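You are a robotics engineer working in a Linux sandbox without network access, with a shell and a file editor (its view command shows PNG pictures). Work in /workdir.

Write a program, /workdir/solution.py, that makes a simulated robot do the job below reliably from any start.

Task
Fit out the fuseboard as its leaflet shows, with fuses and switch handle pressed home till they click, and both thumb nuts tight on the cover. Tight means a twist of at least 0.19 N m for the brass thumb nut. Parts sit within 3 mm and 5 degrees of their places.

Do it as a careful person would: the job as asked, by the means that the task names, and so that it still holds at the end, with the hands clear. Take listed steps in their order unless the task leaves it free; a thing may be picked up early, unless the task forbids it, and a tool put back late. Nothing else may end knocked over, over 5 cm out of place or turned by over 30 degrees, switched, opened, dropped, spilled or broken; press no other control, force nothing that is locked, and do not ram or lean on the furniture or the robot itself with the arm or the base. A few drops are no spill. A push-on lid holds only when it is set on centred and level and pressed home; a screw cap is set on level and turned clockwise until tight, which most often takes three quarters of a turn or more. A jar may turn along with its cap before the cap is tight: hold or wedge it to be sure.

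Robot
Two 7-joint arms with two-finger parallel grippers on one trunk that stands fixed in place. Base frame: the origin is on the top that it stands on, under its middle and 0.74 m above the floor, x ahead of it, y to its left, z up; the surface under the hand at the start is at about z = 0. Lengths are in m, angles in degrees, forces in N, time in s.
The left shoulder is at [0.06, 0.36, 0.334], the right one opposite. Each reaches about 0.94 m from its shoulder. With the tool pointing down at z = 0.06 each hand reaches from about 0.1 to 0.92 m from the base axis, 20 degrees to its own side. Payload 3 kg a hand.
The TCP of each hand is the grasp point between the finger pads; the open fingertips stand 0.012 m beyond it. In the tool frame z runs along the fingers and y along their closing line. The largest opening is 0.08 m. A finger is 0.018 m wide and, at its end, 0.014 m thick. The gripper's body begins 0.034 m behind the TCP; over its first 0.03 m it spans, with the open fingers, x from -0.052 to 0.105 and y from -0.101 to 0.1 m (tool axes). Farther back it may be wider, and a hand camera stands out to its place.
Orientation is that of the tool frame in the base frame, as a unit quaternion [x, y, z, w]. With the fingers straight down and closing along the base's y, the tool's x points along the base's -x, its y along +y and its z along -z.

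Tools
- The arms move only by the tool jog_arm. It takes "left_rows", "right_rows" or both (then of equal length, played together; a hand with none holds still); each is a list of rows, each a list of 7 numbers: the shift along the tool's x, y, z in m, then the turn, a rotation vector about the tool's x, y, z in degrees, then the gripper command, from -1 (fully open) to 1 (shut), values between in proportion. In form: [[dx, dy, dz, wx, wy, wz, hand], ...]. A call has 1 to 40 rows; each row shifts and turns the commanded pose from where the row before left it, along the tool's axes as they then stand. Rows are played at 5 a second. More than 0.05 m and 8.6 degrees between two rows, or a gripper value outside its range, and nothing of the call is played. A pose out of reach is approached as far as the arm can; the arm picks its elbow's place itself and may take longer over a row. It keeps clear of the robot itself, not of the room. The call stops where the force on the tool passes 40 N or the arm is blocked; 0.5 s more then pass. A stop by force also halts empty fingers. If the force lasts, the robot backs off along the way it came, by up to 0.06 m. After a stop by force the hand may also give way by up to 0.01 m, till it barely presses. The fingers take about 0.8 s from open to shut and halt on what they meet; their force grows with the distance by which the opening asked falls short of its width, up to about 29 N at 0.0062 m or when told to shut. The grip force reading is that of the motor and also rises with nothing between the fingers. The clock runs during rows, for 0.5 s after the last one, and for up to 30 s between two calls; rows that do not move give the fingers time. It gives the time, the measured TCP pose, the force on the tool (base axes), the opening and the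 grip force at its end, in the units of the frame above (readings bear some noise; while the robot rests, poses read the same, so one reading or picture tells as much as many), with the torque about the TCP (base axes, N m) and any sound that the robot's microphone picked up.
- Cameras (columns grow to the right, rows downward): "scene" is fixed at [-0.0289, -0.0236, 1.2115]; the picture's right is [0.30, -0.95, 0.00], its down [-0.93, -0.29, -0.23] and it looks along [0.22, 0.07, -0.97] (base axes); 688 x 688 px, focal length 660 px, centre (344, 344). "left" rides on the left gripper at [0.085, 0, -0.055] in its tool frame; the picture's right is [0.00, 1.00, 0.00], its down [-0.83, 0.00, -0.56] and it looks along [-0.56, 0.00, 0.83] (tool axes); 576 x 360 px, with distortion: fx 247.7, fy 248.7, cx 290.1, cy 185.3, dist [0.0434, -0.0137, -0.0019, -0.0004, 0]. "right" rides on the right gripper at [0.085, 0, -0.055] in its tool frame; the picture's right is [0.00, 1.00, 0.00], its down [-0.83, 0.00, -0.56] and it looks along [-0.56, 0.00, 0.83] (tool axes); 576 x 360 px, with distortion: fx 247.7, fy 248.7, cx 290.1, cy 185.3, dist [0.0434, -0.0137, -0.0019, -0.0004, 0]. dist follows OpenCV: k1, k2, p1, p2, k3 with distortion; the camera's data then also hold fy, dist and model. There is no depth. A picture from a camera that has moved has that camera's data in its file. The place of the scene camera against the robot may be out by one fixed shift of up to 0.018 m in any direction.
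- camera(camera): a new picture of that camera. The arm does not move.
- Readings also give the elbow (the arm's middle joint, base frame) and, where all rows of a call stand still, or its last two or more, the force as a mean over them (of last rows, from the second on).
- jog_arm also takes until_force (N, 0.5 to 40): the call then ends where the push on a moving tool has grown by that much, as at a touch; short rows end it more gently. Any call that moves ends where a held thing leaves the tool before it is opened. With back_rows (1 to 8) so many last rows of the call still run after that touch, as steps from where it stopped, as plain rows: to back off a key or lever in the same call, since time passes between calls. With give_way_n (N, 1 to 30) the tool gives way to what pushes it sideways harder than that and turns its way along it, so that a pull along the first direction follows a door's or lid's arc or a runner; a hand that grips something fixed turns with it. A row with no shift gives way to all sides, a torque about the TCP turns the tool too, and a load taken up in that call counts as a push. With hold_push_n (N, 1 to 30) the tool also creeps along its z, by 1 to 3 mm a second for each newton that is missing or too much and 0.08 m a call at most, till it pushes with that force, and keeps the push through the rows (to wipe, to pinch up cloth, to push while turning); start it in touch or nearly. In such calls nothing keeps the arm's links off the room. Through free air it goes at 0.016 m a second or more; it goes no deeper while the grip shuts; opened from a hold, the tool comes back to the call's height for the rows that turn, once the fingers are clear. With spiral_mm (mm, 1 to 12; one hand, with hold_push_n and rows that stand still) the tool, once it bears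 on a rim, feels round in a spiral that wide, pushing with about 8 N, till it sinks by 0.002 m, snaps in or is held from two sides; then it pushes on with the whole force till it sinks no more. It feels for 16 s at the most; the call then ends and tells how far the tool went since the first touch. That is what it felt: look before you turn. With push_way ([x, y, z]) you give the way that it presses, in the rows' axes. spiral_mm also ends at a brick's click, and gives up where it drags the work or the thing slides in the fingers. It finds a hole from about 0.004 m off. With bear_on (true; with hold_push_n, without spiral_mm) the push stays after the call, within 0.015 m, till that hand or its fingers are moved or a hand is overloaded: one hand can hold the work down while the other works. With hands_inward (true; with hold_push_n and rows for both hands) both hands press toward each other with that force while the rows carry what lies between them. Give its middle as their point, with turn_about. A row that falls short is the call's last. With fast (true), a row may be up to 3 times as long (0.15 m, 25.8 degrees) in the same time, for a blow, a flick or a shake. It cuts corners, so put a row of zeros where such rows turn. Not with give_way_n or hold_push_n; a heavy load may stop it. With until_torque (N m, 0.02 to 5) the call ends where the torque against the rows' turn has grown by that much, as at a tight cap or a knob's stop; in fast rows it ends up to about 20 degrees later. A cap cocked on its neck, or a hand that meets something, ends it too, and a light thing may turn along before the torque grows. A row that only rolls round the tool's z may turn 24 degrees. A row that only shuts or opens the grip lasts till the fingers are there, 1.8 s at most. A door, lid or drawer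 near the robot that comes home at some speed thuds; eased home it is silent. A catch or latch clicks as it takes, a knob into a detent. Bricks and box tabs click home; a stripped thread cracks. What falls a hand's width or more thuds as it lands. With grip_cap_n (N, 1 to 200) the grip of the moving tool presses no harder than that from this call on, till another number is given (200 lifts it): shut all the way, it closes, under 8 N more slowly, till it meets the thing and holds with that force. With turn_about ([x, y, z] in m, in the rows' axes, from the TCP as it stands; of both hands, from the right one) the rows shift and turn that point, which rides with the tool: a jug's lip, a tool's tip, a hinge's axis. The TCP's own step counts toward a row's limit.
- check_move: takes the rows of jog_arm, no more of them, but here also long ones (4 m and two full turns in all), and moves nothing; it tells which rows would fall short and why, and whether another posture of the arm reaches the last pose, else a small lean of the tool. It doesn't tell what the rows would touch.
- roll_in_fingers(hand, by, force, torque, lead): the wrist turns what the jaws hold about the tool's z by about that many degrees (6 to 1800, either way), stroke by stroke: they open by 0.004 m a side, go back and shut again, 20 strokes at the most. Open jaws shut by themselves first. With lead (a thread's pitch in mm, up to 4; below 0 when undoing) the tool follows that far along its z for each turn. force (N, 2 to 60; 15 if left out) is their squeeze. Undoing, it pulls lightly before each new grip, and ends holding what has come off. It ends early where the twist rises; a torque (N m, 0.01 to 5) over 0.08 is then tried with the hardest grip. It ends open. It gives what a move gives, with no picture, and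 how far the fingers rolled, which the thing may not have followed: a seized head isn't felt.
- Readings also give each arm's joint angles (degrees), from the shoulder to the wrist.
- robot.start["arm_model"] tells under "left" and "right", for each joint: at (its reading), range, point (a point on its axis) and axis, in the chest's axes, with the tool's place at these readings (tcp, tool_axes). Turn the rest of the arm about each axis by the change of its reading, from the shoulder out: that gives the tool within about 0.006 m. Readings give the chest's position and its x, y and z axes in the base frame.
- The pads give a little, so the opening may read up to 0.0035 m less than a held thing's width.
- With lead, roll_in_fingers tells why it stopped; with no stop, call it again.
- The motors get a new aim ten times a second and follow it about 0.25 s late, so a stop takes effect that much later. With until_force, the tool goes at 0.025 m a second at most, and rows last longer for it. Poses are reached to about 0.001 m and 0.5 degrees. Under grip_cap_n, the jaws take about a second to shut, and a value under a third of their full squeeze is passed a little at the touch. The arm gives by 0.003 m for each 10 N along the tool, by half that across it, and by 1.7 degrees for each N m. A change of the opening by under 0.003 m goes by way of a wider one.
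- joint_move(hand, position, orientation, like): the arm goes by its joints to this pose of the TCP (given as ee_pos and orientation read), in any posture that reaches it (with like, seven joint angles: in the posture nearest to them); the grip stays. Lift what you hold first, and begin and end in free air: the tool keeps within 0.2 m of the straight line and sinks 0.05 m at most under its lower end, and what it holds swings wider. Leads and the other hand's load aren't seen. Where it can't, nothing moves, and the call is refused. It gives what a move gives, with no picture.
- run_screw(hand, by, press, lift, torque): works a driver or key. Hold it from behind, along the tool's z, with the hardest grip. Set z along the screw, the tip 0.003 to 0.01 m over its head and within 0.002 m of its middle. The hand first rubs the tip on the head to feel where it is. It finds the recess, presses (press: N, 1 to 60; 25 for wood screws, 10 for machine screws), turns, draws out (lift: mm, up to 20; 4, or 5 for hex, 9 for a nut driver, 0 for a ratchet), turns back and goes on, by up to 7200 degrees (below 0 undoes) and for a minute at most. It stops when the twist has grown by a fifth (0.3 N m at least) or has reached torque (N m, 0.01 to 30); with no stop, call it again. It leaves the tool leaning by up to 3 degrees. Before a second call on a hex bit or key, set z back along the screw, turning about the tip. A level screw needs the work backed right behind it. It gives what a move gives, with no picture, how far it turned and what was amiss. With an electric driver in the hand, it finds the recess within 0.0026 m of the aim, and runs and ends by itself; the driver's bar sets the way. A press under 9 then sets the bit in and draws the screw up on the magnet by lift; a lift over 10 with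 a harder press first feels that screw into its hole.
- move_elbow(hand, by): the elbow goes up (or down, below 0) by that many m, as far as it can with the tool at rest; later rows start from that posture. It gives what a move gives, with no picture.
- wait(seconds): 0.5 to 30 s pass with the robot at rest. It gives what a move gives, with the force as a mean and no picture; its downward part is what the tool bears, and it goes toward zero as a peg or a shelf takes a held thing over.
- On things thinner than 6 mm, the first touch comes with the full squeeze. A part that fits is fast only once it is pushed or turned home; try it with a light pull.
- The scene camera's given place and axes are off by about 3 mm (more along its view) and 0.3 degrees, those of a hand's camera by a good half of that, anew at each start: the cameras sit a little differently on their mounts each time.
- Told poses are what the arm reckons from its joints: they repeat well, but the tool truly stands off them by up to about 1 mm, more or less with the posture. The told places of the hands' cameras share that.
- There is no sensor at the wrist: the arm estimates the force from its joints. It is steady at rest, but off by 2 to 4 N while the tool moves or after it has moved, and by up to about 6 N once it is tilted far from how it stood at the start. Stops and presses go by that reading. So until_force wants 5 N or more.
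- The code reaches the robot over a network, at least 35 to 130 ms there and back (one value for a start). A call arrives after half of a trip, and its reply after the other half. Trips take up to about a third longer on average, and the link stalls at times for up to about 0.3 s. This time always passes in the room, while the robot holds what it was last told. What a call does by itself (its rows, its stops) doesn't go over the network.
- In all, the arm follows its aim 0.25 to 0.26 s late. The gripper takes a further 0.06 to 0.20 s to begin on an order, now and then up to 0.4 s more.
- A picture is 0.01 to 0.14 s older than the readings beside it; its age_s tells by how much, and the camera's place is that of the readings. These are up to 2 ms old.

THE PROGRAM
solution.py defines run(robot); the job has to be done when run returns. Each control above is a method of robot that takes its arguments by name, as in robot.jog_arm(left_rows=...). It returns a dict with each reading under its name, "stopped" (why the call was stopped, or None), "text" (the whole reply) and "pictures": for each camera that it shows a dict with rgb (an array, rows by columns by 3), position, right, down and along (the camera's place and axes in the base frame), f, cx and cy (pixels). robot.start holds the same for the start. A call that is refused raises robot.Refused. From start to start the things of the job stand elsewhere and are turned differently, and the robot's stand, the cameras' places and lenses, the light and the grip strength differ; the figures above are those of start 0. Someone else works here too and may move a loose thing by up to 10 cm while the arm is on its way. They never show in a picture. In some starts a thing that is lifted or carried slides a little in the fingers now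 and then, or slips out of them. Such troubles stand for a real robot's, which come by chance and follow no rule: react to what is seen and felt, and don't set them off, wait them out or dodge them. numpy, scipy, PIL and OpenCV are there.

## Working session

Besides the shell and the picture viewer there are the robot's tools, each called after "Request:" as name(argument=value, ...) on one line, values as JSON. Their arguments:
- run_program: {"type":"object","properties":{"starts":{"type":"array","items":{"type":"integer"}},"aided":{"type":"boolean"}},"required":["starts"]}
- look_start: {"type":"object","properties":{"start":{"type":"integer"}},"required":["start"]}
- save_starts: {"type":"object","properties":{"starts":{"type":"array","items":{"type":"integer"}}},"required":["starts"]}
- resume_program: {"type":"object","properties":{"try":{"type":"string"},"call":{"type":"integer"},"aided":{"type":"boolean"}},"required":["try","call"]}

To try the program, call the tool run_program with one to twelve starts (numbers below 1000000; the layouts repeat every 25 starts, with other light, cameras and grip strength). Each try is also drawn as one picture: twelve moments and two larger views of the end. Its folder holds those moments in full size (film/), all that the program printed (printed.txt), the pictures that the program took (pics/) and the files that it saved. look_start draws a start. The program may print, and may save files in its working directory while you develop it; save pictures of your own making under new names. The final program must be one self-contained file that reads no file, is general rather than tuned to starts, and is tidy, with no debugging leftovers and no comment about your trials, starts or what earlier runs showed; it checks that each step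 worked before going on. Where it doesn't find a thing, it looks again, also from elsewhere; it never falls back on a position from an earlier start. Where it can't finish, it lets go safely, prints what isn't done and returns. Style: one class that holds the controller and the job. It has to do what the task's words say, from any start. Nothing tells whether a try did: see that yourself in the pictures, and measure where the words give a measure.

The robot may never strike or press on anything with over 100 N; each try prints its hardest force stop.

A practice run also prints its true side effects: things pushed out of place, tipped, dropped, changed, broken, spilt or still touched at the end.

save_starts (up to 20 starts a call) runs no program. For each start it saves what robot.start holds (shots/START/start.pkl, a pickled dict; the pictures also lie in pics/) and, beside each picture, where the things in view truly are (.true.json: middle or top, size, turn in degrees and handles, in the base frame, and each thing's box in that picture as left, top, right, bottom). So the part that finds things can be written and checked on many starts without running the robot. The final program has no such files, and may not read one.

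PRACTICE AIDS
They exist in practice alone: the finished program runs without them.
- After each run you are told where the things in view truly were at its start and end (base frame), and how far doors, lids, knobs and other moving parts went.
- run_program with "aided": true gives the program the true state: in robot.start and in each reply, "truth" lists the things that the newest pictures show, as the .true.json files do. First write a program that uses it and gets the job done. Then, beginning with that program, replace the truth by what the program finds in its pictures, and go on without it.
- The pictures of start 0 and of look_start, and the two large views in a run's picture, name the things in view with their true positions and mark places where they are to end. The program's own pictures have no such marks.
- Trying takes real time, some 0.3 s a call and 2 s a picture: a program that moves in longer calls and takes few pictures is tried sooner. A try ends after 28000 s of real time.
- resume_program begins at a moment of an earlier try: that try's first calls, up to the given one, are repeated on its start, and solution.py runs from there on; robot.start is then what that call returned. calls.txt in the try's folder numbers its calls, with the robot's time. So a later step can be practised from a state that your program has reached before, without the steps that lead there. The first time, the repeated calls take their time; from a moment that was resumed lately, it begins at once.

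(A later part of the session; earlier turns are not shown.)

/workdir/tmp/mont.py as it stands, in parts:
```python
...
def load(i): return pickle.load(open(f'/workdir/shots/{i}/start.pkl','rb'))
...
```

```bash
cd /workdir; cat > tmp/tr2.py <<'E'
import json,pickle,numpy as np
import cv2
W=np.full((5*330,6*420,3),255,np.uint8)
col={'red':(0,0,255),'blue':(255,0,0),'green':(0,160,0),'white':(160,160,160),'yellow':(0,200,220),'clear':(200,200,100),'spare':(40,60,100),'main':(0,128,255),'brass':(20,100,140)}
names=set()
for i in range(30):
    T={}
    for c in ['scene','left','right']:
        for t in json.load(open(f'shots/{i}/pics/000_{c}.true.json'))['things']:
            T[(t['name'],tuple(t['centre']))]=t
    ox,oy=(i%6)*420,(i//6)*330
    P=lambda x,y:(int(ox+210-y*280),int(oy+290-x*280))
    cv2.rectangle(W,(ox,oy),(ox+419,oy+329),(0,0,0),1)
    cv2.putText(W,str(i),(ox+5,oy+25),0,.8,(0,0,0),2)
    for y in(.36,-.36): cv2.circle(W,P(.06,y),25,(0,0,0),1)
    cv2.circle(W,P(0,0),8,(0,0,0),1)
    for t in T.values():
        names.add((t['name'],tuple(t['size'])))
        a=np.radians(t['yaw']);c=np.array(t['centre'][:2]);s=np.array(t['size'][:2])/2
        R=np.array([[np.cos(a),-np.sin(a)],[np.sin(a),np.cos(a)]])
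        pts=[P(*(c+R@(s*k))) for k in [(1,1),(1,-1),(-1,-1),(-1,1)]]
        cv2.polylines(W,[np.array(pts)],True,col.get(t['name'].split()[0],(0,0,0)),2 if 'carrier' in t['name'] else 1)
cv2.imwrite('tmp/lay.png',W)
print(names)
E
python3 tmp/tr2.py
```

```text
{('clear fuse cover', (0.244, 0.061, 0.065)), ('white fuse shield', (0.027, 0.052, 0.016)), ('green fuse carrier', (0.023, 0.044, 0.039)), ('green fuse shield', (0.027, 0.052, 0.016)), ('fuseboard leaflet', (0.42, 0.193, 0.265)), ('spare fuseboard', (0.36, 0.15, 0.119)), ('blue fuse shield', (0.027, 0.052, 0.016)), ('blue fuse carrier', (0.023, 0.044, 0.039)), ('main switch handle', (0.028, 0.016, 0.023)), ('red fuse shield', (0.027, 0.052, 0.016)), ('white fuse carrier', (0.023, 0.044, 0.039)), ('brass thumb nut', (0.024, 0.024, 0.014)), ('red fuse carrier', (0.023, 0.044, 0.039)), ('grooved fuse rest', (0.25, 0.06, 0.019)), ('yellow fuse carrier', (0.023, 0.044, 0.039)), ('yellow fuse shield', (0.027, 0.052, 0.016))}
```

View /workdir/tmp/lay.png

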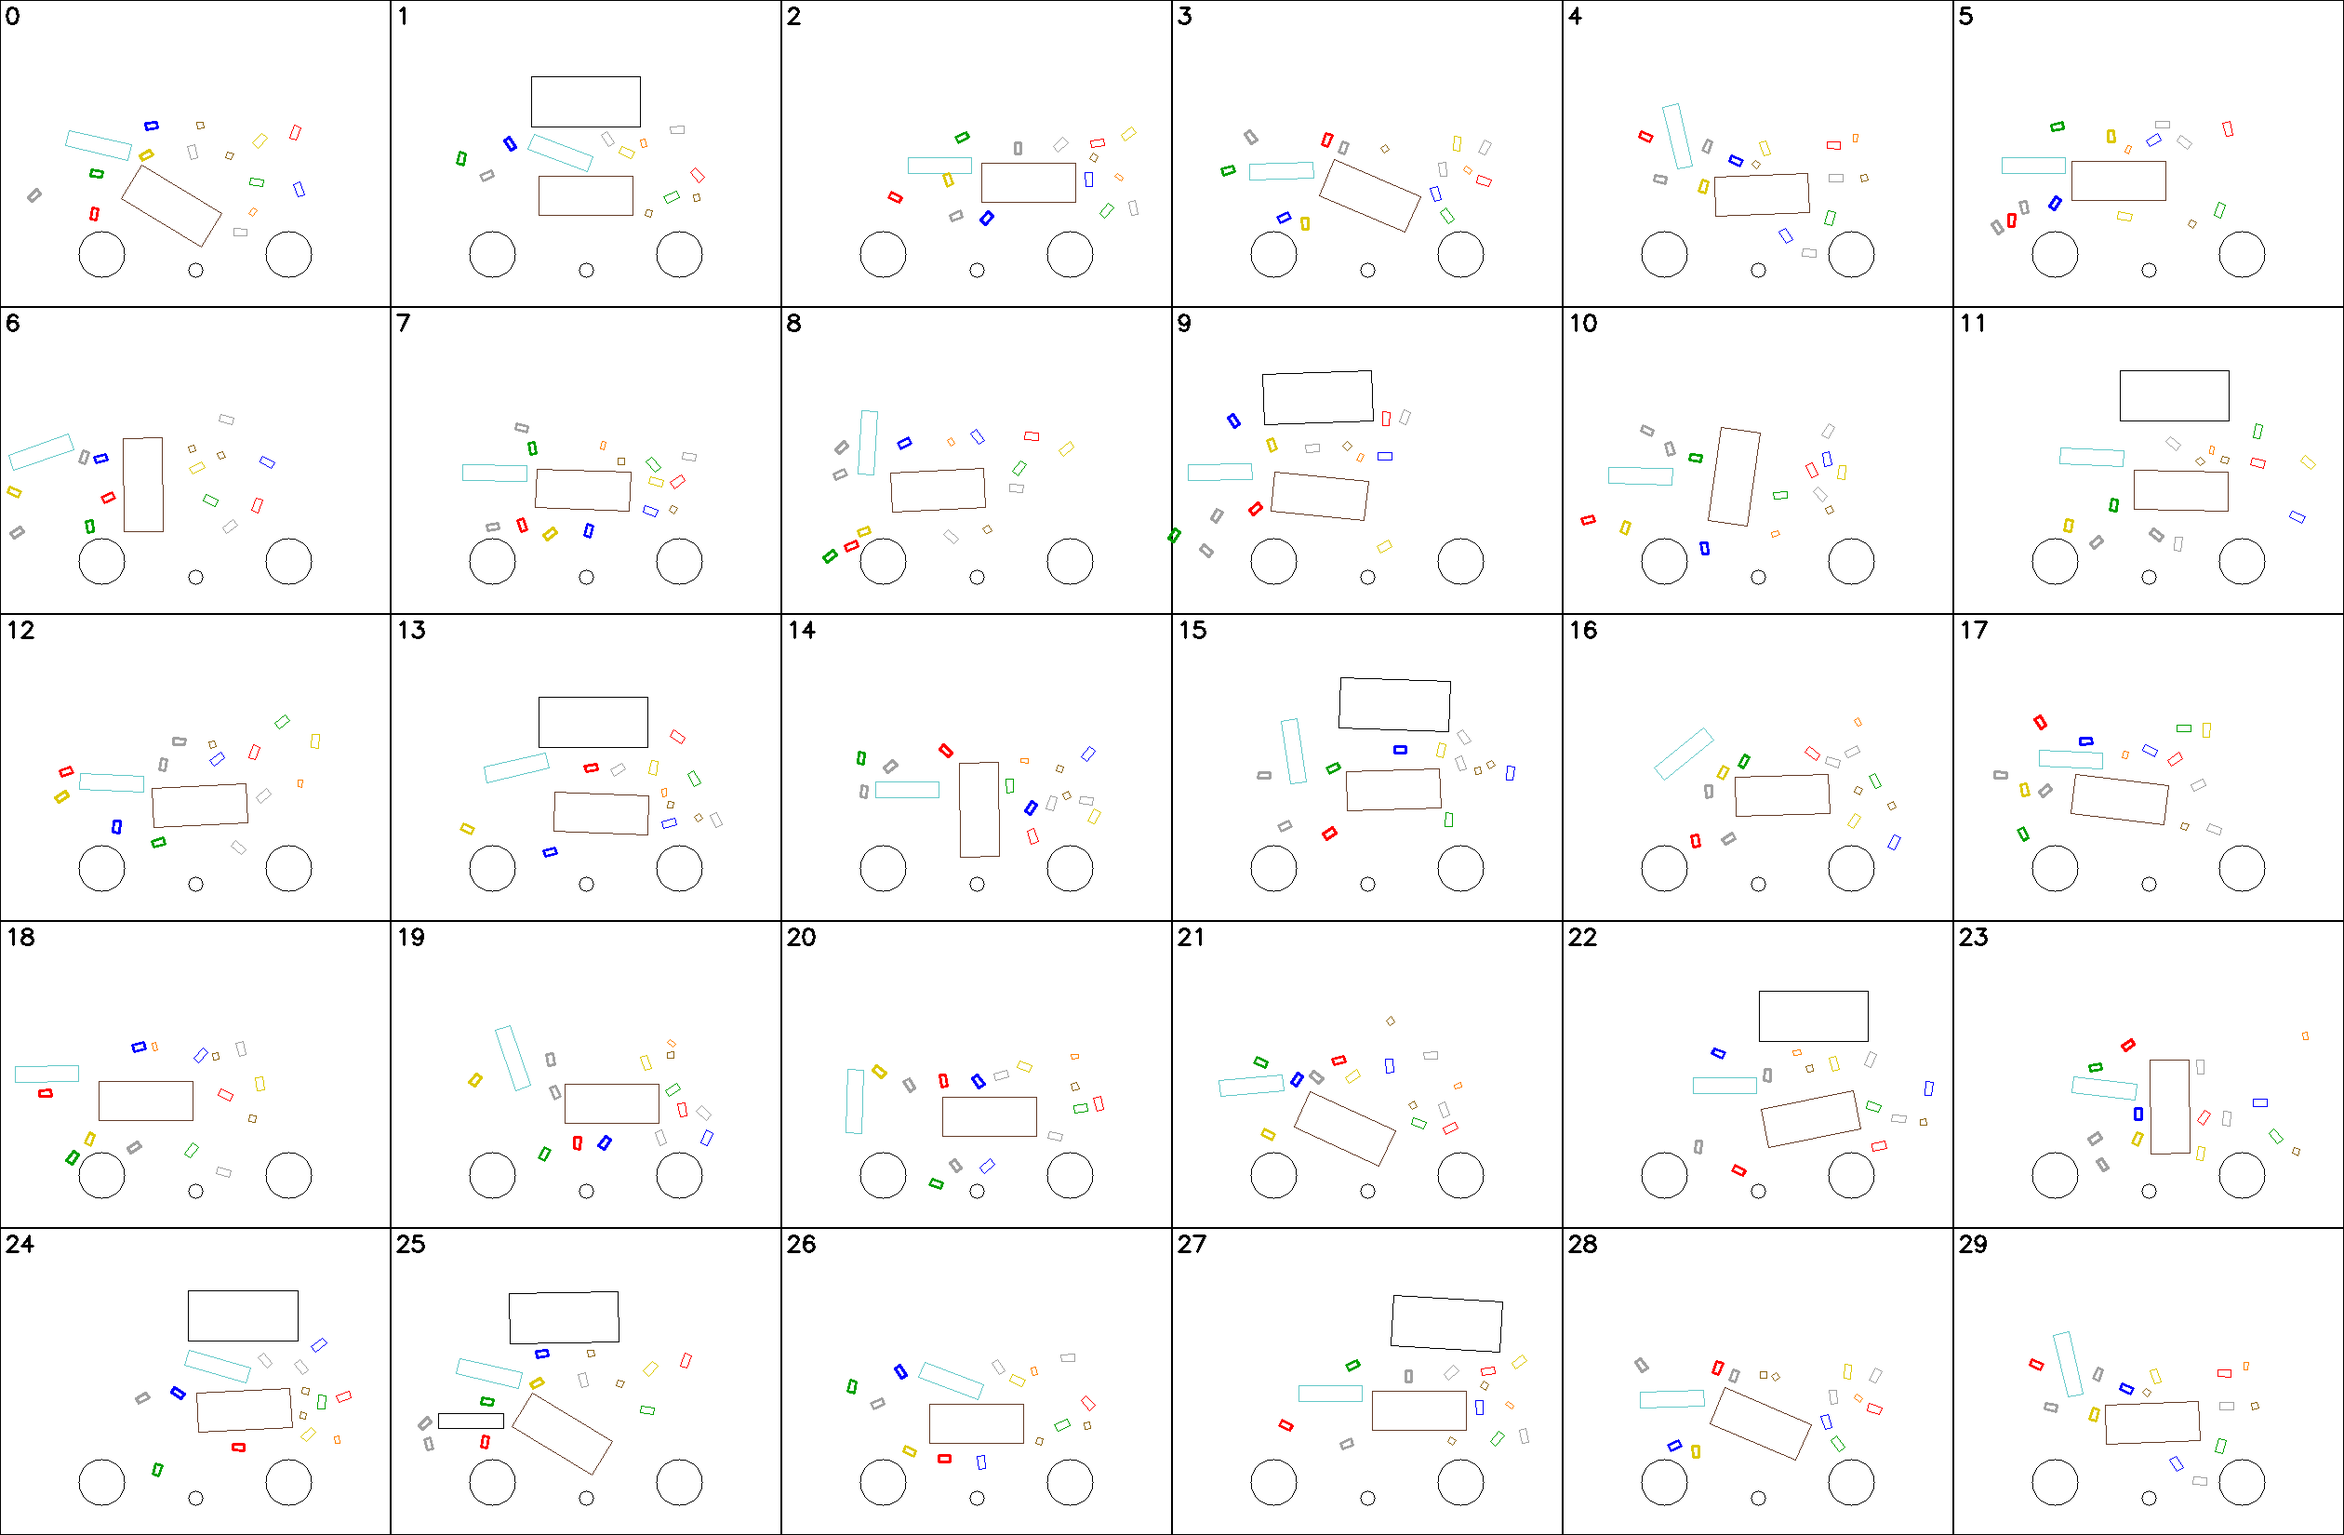

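View /workdir/runs/003_start4/pics/000_scene.png

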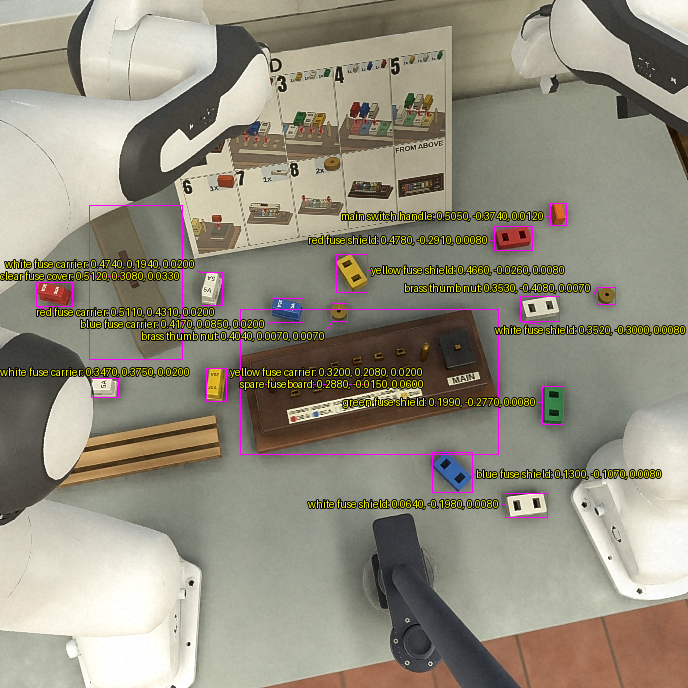

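```bash
cd /workdir; cat > solution.py <<'E'
import numpy as np, time, pickle
from scipy.spatial.transform import Rotation as Rot
import cv2

def pose(r,h):
    return np.array(r[h+'_ee_pos']), Rot.from_quat(r[h+'_orientation'])

def rows_to(p0,R0,p1,R1,g=-1):
    d=p1-p0; w=(R0.inv()*R1).as_rotvec()
    n=int(max(1,np.ceil(np.linalg.norm(d)/0.045),np.ceil(np.degrees(np.linalg.norm(w))/8)))
    rows=[]
    for i in range(n):
        R=R0*Rot.from_rotvec(w*i/n)
        rows.append([*R.inv().apply(d/n),*np.degrees(w/n),g])
    return rows

def down(yaw=0,pitch=0):
    return Rot.from_euler('z',yaw,degrees=True)*Rot.from_euler('y',pitch,degrees=True)*Rot.from_quat([0,1,0,0])

def run(robot):
    r=robot.start
    print([k for k in dir(robot) if not k.startswith('_')])
    def go(h,p,R):
        nonlocal r
        t=time.time()
        rows=rows_to(*pose(r,h),np.array(p),R)
        r=robot.jog_arm(**{h+'_rows':rows})
        print(time.time()-t, r['text'], list(r['pictures']), [k for k in r])
    def shot(h,n):
        t=time.time()
        c=robot.camera(camera=h)
        print('cam',time.time()-t,c['text'],list(c))
        pickle.dump(c,open(n+'.pkl','wb'))
    go('right',[0.45,-0.45,0.35],down())
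    # leaflet
    go('left',[0.58,0.0,0.30],down(0,-10)); shot('left','a')
    go('left',[0.57,0.12,0.22],down(0,-20)); shot('left','b')
    go('left',[0.57,0.0,0.22],down(0,-20)); shot('left','c')
    go('left',[0.57,-0.12,0.22],down(0,-20)); shot('left','d')
    go('left',[0.54,-0.12,0.13],down(0,-20)); shot('left','e')
    go('left',[0.54,0.0,0.13],down(0,-20)); shot('left','f')
    go('left',[0.54,0.12,0.13],down(0,-20)); shot('left','g')
    go('left',[0.45,0.0,0.25],down(0,0))
    go('left',[0.32,0.0,0.25],down(0,30)); shot('left','h')
    go('left',[0.32,0.0,0.16],down(0,30)); shot('left','i')
    go('left',[0.29,-0.09,0.14],down(0,0)); shot('left','j')
    go('left',[0.29,0.06,0.14],down(0,0)); shot('left','k')
E
```

```text
(no output)
```

Request:
run_program(starts=[4], aided=true)

```text
start 4: the program ran to its end; ended at 20 s after 24 calls; force stops 0; side effects: none; picture: runs/004_start4/film.png
truly, at the start (base frame, m): spare fuseboard middle [0.288, -0.015, 0.06], turned -88.0 degrees; red fuse shield middle [0.478, -0.291, 0.008], turned -2.0 degrees; blue fuse shield middle [0.13, -0.107, 0.008], turned -57.0 degrees; white fuse shield middle [0.064, -0.198, 0.008], turned 176.0 degrees; green fuse shield middle [0.199, -0.277, 0.008], turned 74.0 degrees; white fuse shield middle [0.352, -0.3, 0.008], turned -1.0 degrees; yellow fuse shield middle [0.466, -0.026, 0.008], turned 109.0 degrees; clear fuse cover middle [0.512, 0.308, 0.033], turned -167.0 degrees; red fuse carrier middle [0.511, 0.431, 0.02], turned -23.0 degrees; blue fuse carrier middle [0.417, 0.085, 0.02], turned -25.0 degrees; white fuse carrier middle [0.347, 0.375, 0.02], turned -12.0 degrees; white fuse carrier middle [0.474, 0.194, 0.02], turned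 68.0 degrees; yellow fuse carrier middle [0.32, 0.208, 0.02], turned 74.0 degrees; main switch handle middle [0.505, -0.374, 0.012], turned -5.0 degrees; brass thumb nut middle [0.353, -0.408, 0.007], turned -74.0 degrees; brass thumb nut middle [0.404, 0.007, 0.007], turned -134.0 degrees
truly, at the end (base frame, m): spare fuseboard middle [0.288, -0.015, 0.06], turned -88.0 degrees; red fuse shield middle [0.478, -0.291, 0.008], turned -2.0 degrees; blue fuse shield middle [0.13, -0.107, 0.008], turned -57.0 degrees; white fuse shield middle [0.064, -0.198, 0.008], turned 176.0 degrees; green fuse shield middle [0.199, -0.277, 0.008], turned 74.0 degrees; white fuse shield middle [0.352, -0.3, 0.008], turned -1.0 degrees; yellow fuse shield middle [0.466, -0.026, 0.008], turned 109.0 degrees; clear fuse cover middle [0.512, 0.308, 0.033], turned -167.0 degrees; red fuse carrier middle [0.511, 0.431, 0.02], turned -23.0 degrees; blue fuse carrier middle [0.417, 0.085, 0.02], turned -25.0 degrees; white fuse carrier middle [0.474, 0.194, 0.02], turned 68.0 degrees; yellow fuse carrier middle [0.32, 0.208, 0.02], turned 74.0 degrees; main switch handle middle [0.505, -0.374, 0.012], turned -5.0 degrees; brass thumb nut middle [0.353, -0.408, 0.007], turned -74.0 degrees; brass thumb nut middle [0.404, 0.007, 0.007], turned -134.0 degrees; grooved fuse rest middle [0.245, 0.34, 0.01], turned -90.0 degrees
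t_wrist_torque: [0.0, -0.12, 0.01]
left_width: 0.0799
left_finger_force: 0.1
left_joint angles: [43.7, 12.1, 18.6, 136.3, -7.5, 32.3, 68.5]
left_elbow: [0.1451, 0.2419, 0.627]
right_ee_pos: [0.4498, -0.45, 0.3503]
right_orientation: [0.001, 1.0, 0.0, -0.001]
right_wrist_force: [0.0, -0.7, 0.1]
right_wrist_torque: [0.34, -0.05, 0.12]
right_width: 0.0799
right_finger_force: 0.1
right_joint angles: [-6.0, -26.9, -6.4, 143.0, -3.2, 63.9, -10.2]
right_elbow: [-0.0101, -0.3618, 0.6532]
left joints allow a turn about the tool's z of: [310.0, -50.0]
chest position: [-0.0001, 0.0001, 0.3341]
chest axes: [[1.0, 0.0, 0.0], [0.0, 1.0, 0.0], [0.0, 0.0, 1.0]] [] ['stopped', 'text', 'clock', 'left_ee_pos', 'left_orientation', 'left_wrist_force', 'left_wrist_torque', 'left_width', 'left_finger_force', 'left_joint angles', 'left_elbow', 'right_ee_pos', 'right_orientation', 'right_wrist_force', 'right_wrist_torque', 'right_width', 'right_finger_force', 'right_joint angles', 'right_elbow', "left joints allow a turn about the tool's z of", 'chest position', 'chest axes', 'truth', 'pictures']
cam 1.7330894470214844 taken ['stopped', 'text', 'taken', 'truth', 'pictures']
1.5052762031555176 clock: 19.7
left_ee_pos: [0.2899, 0.0606, 0.14]
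left_orientation: [-0.002, 1.0, -0.003, 0.002]
left_wrist_force: [-0.5, -0.3, -0.7]
left_wrist_torque: [0.0, -0.03, -0.03]
left_width: 0.0799
left_finger_force: 0.1
left_joint angles: [37.3, -6.4, 16.1, 160.6, 4.2, 25.3, 49.7]
left_elbow: [0.0809, 0.315, 0.6569]
right_ee_pos: [0.4499, -0.4498, 0.3503]
right_orientation: [0.001, 1.0, 0.0, -0.001]
right_wrist_force: [0.5, -0.7, -0.8]
right_wrist_torque: [0.21, -0.03, 0.04]
right_width: 0.0799
right_finger_force: 0.1
right_joint angles: [-5.9, -26.9, -6.4, 143.0, -3.2, 63.9, -10.2]
right_elbow: [-0.0101, -0.3618, 0.6532]
left joints allow a turn about the tool's z of: [260.0, -70.0]
chest position: [-0.0001, 0.0001, 0.3341]
chest axes: [[1.0, 0.0001, 0.0], [-0.0001, 1.0, 0.0], [0.0, 0.0, 1.0]] [] ['stopped', 'text', 'clock', 'left_ee_pos', 'left_orientation', 'left_wrist_force', 'left_wrist_torque', 'left_width', 'left_finger_force', 'left_joint angles', 'left_elbow', 'right_ee_pos', 'right_orientation', 'right_wrist_force', 'right_wrist_torque', 'right_width', 'right_finger_force', 'right_joint angles', 'right_elbow', "left joints allow a turn about the tool's z of", 'chest position', 'chest axes', 'truth', 'pictures']
cam 1.1774063110351562 taken ['stopped', 'text', 'taken', 'truth', 'pictures']
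```

```bash
cd /workdir/runs/004_start4; ls -R . | head -70; cat calls.txt | cut -c1-150; head -30 printed.txt | cut -c1-200; grep -E '^(cam|[0-9.]+ clock)' printed.txt | cut -c1-40; cd /workdir; cat > tmp/mm.py <<'E'
import sys,cv2,numpy as np
# montage: out cols scale rot files...
out,cols,sc,rot=sys.argv[1],int(sys.argv[2]),float(sys.argv[3]),int(sys.argv[4])
ims=[]
for f in sys.argv[5:]:
    im=cv2.imread(f)
    if rot: im=im[::-1,::-1].copy()
    im=cv2.resize(im,None,fx=sc,fy=sc,interpolation=cv2.INTER_CUBIC if sc>1 else cv2.INTER_AREA)
    cv2.putText(im,f.split('/')[-1][:-4],(5,18),0,.6,(0,255,255),2)
    ims.append(im)
h=max(i.shape[0] for i in ims);w=max(i.shape[1] for i in ims)
ims=[np.pad(i,((0,h-i.shape[0]),(0,w-i.shape[1]),(0,0))) for i in ims]
while len(ims)%cols: ims.append(ims[0]*0)
cv2.imwrite(out,np.vstack([np.hstack(ims[i:i+cols]) for i in range(0,len(ims),cols)]))
E
python3 tmp/mm.py tmp/a.png 2 1.8 1 $(ls runs/004_start4/pics/*left.png | sed -n 2,7p); python3 tmp/mm.py tmp/b.png 2 1.8 1 $(ls runs/004_start4/pics/*left.png | sed -n 8,13p)
```

```text
.:
a.pkl
b.pkl
c.pkl
calls.txt
d.pkl
e.pkl
f.pkl
film
film.png
g.pkl
h.pkl
i.pkl
j.pkl
k.pkl
pics
printed.txt
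solution.py

./film:
00_0s.png
01_0s.png
02_6s.png
03_6s.png
04_6s.png
05_12s.png
06_12s.png
07_18s.png
08_18s.png
09_18s.png
10_20s.png
11_20s.png

./pics:
000_left.json
000_left.png
000_right.json
000_right.png
000_scene.json
000_scene.png
003_left.json
003_left.png
005_left.json
005_left.png
008_left.json
008_left.png
010_left.json
010_left.png
012_left.json
012_left.png
014_left.json
014_left.png
017_left.json
017_left.png
020_left.json
020_left.png
022_left.json
022_left.png
025_left.json
025_left.png
027_left.json
027_left.png
1 1.4 s jog_arm
2 2.8 s jog_arm
3 2.9 s camera
4 4.3 s jog_arm
5 4.3 s camera
6 6.3 s jog_arm
7 6.4 s camera
8 8.3 s jog_arm
9 8.4 s camera
10 9.6 s jog_arm
11 9.7 s camera
12 10.9 s jog_arm
13 11.0 s camera
14 12.2 s jog_arm
15 12.2 s camera
16 14.0 s jog_arm
17 15.4 s jog_arm
18 15.5 s camera
19 16.5 s jog_arm
20 16.5 s camera
21 18.2 s jog_arm
22 18.3 s camera
23 19.7 s jog_arm
24 19.8 s camera
['Refused', 'start']
1.3808302879333496 clock: 1.4
left_ee_pos: [0.5649, 0.1574, 0.3102]
left_orientation: [0.0, 1.0, 0.0, 0.001]
left_wrist_force: [-0.8, 0.4, -0.1]
left_wrist_torque: [-0.03, -0.07, -0.08]
left_width: 0.0799
left_finger_force: 0.1
left_joint angles: [17.5, 0.6, 4.4, 121.2, -0.1, 58.2, 22.0]
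left_elbow: [0.1399, 0.328, 0.6489]
right_ee_pos: [0.4497, -0.4502, 0.3506]
right_orientation: [0.001, 1.0, 0.002, 0.0]
right_wrist_force: [0.2, 0.6, -0.3]
right_wrist_torque: [0.15, 0.11, 0.11]
right_width: 0.0799
right_finger_force: 0.0
right_joint angles: [-5.9, -26.9, -6.5, 143.0, -3.1, 63.9, -10.3]
right_elbow: [-0.0111, -0.362, 0.6529]
right joints allow a turn about the tool's z of: [180.0, -250.0]
chest position: [-0.0001, 0.0001, 0.3341]
chest axes: [[1.0, -0.0001, 0.0], [0.0001, 1.0, 0.0], [0.0, 0.0, 1.0]] [] ['stopped', 'text', 'clock', 'left_ee_pos', 'left_orientation', 'left_wrist_force', 'left_wrist_torque', 'left_width', 'left_f
1.52054762840271 clock: 2.8
left_ee_pos: [0.5799, -0.0005, 0.2994]
left_orientation: [0.001, 0.996, 0.002, 0.085]
left_wrist_force: [-0.5, -0.4, -1.4]
left_wrist_torque: [0.0, -0.18, -0.09]
left_width: 0.0799
left_finger_force: 0.1
left_joint angles: [26.3, 12.5, 10.2, 109.5, -10.5, 50.8, 42.2]
left_elbow: [0.1861, 0.2809, 0.6251]
1.3808302879333496 clock: 1.4
1.52054762840271 clock: 2.8
cam 1.3529176712036133 taken ['stopped',
1.1948814392089844 clock: 4.3
cam 1.205702304840088 taken ['stopped', 
2.3949363231658936 clock: 6.3
cam 1.4764275550842285 taken ['stopped',
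2.016319990158081 clock: 8.3
cam 1.072338581085205 taken ['stopped', 
1.0959739685058594 clock: 9.6
cam 0.9384686946868896 taken ['stopped',
1.2524468898773193 clock: 10.9
cam 1.0670671463012695 taken ['stopped',
1.2100608348846436 clock: 12.2
cam 1.6592998504638672 taken ['stopped',
1.6142373085021973 clock: 14.0
1.370032548904419 clock: 15.4
cam 1.284066915512085 taken ['stopped', 
0.9165527820587158 clock: 16.5
cam 0.9386875629425049 taken ['stopped',
1.6651251316070557 clock: 18.2
cam 1.7330894470214844 taken ['stopped',
1.5052762031555176 clock: 19.7
cam 1.1774063110351562 taken ['stopped',
```

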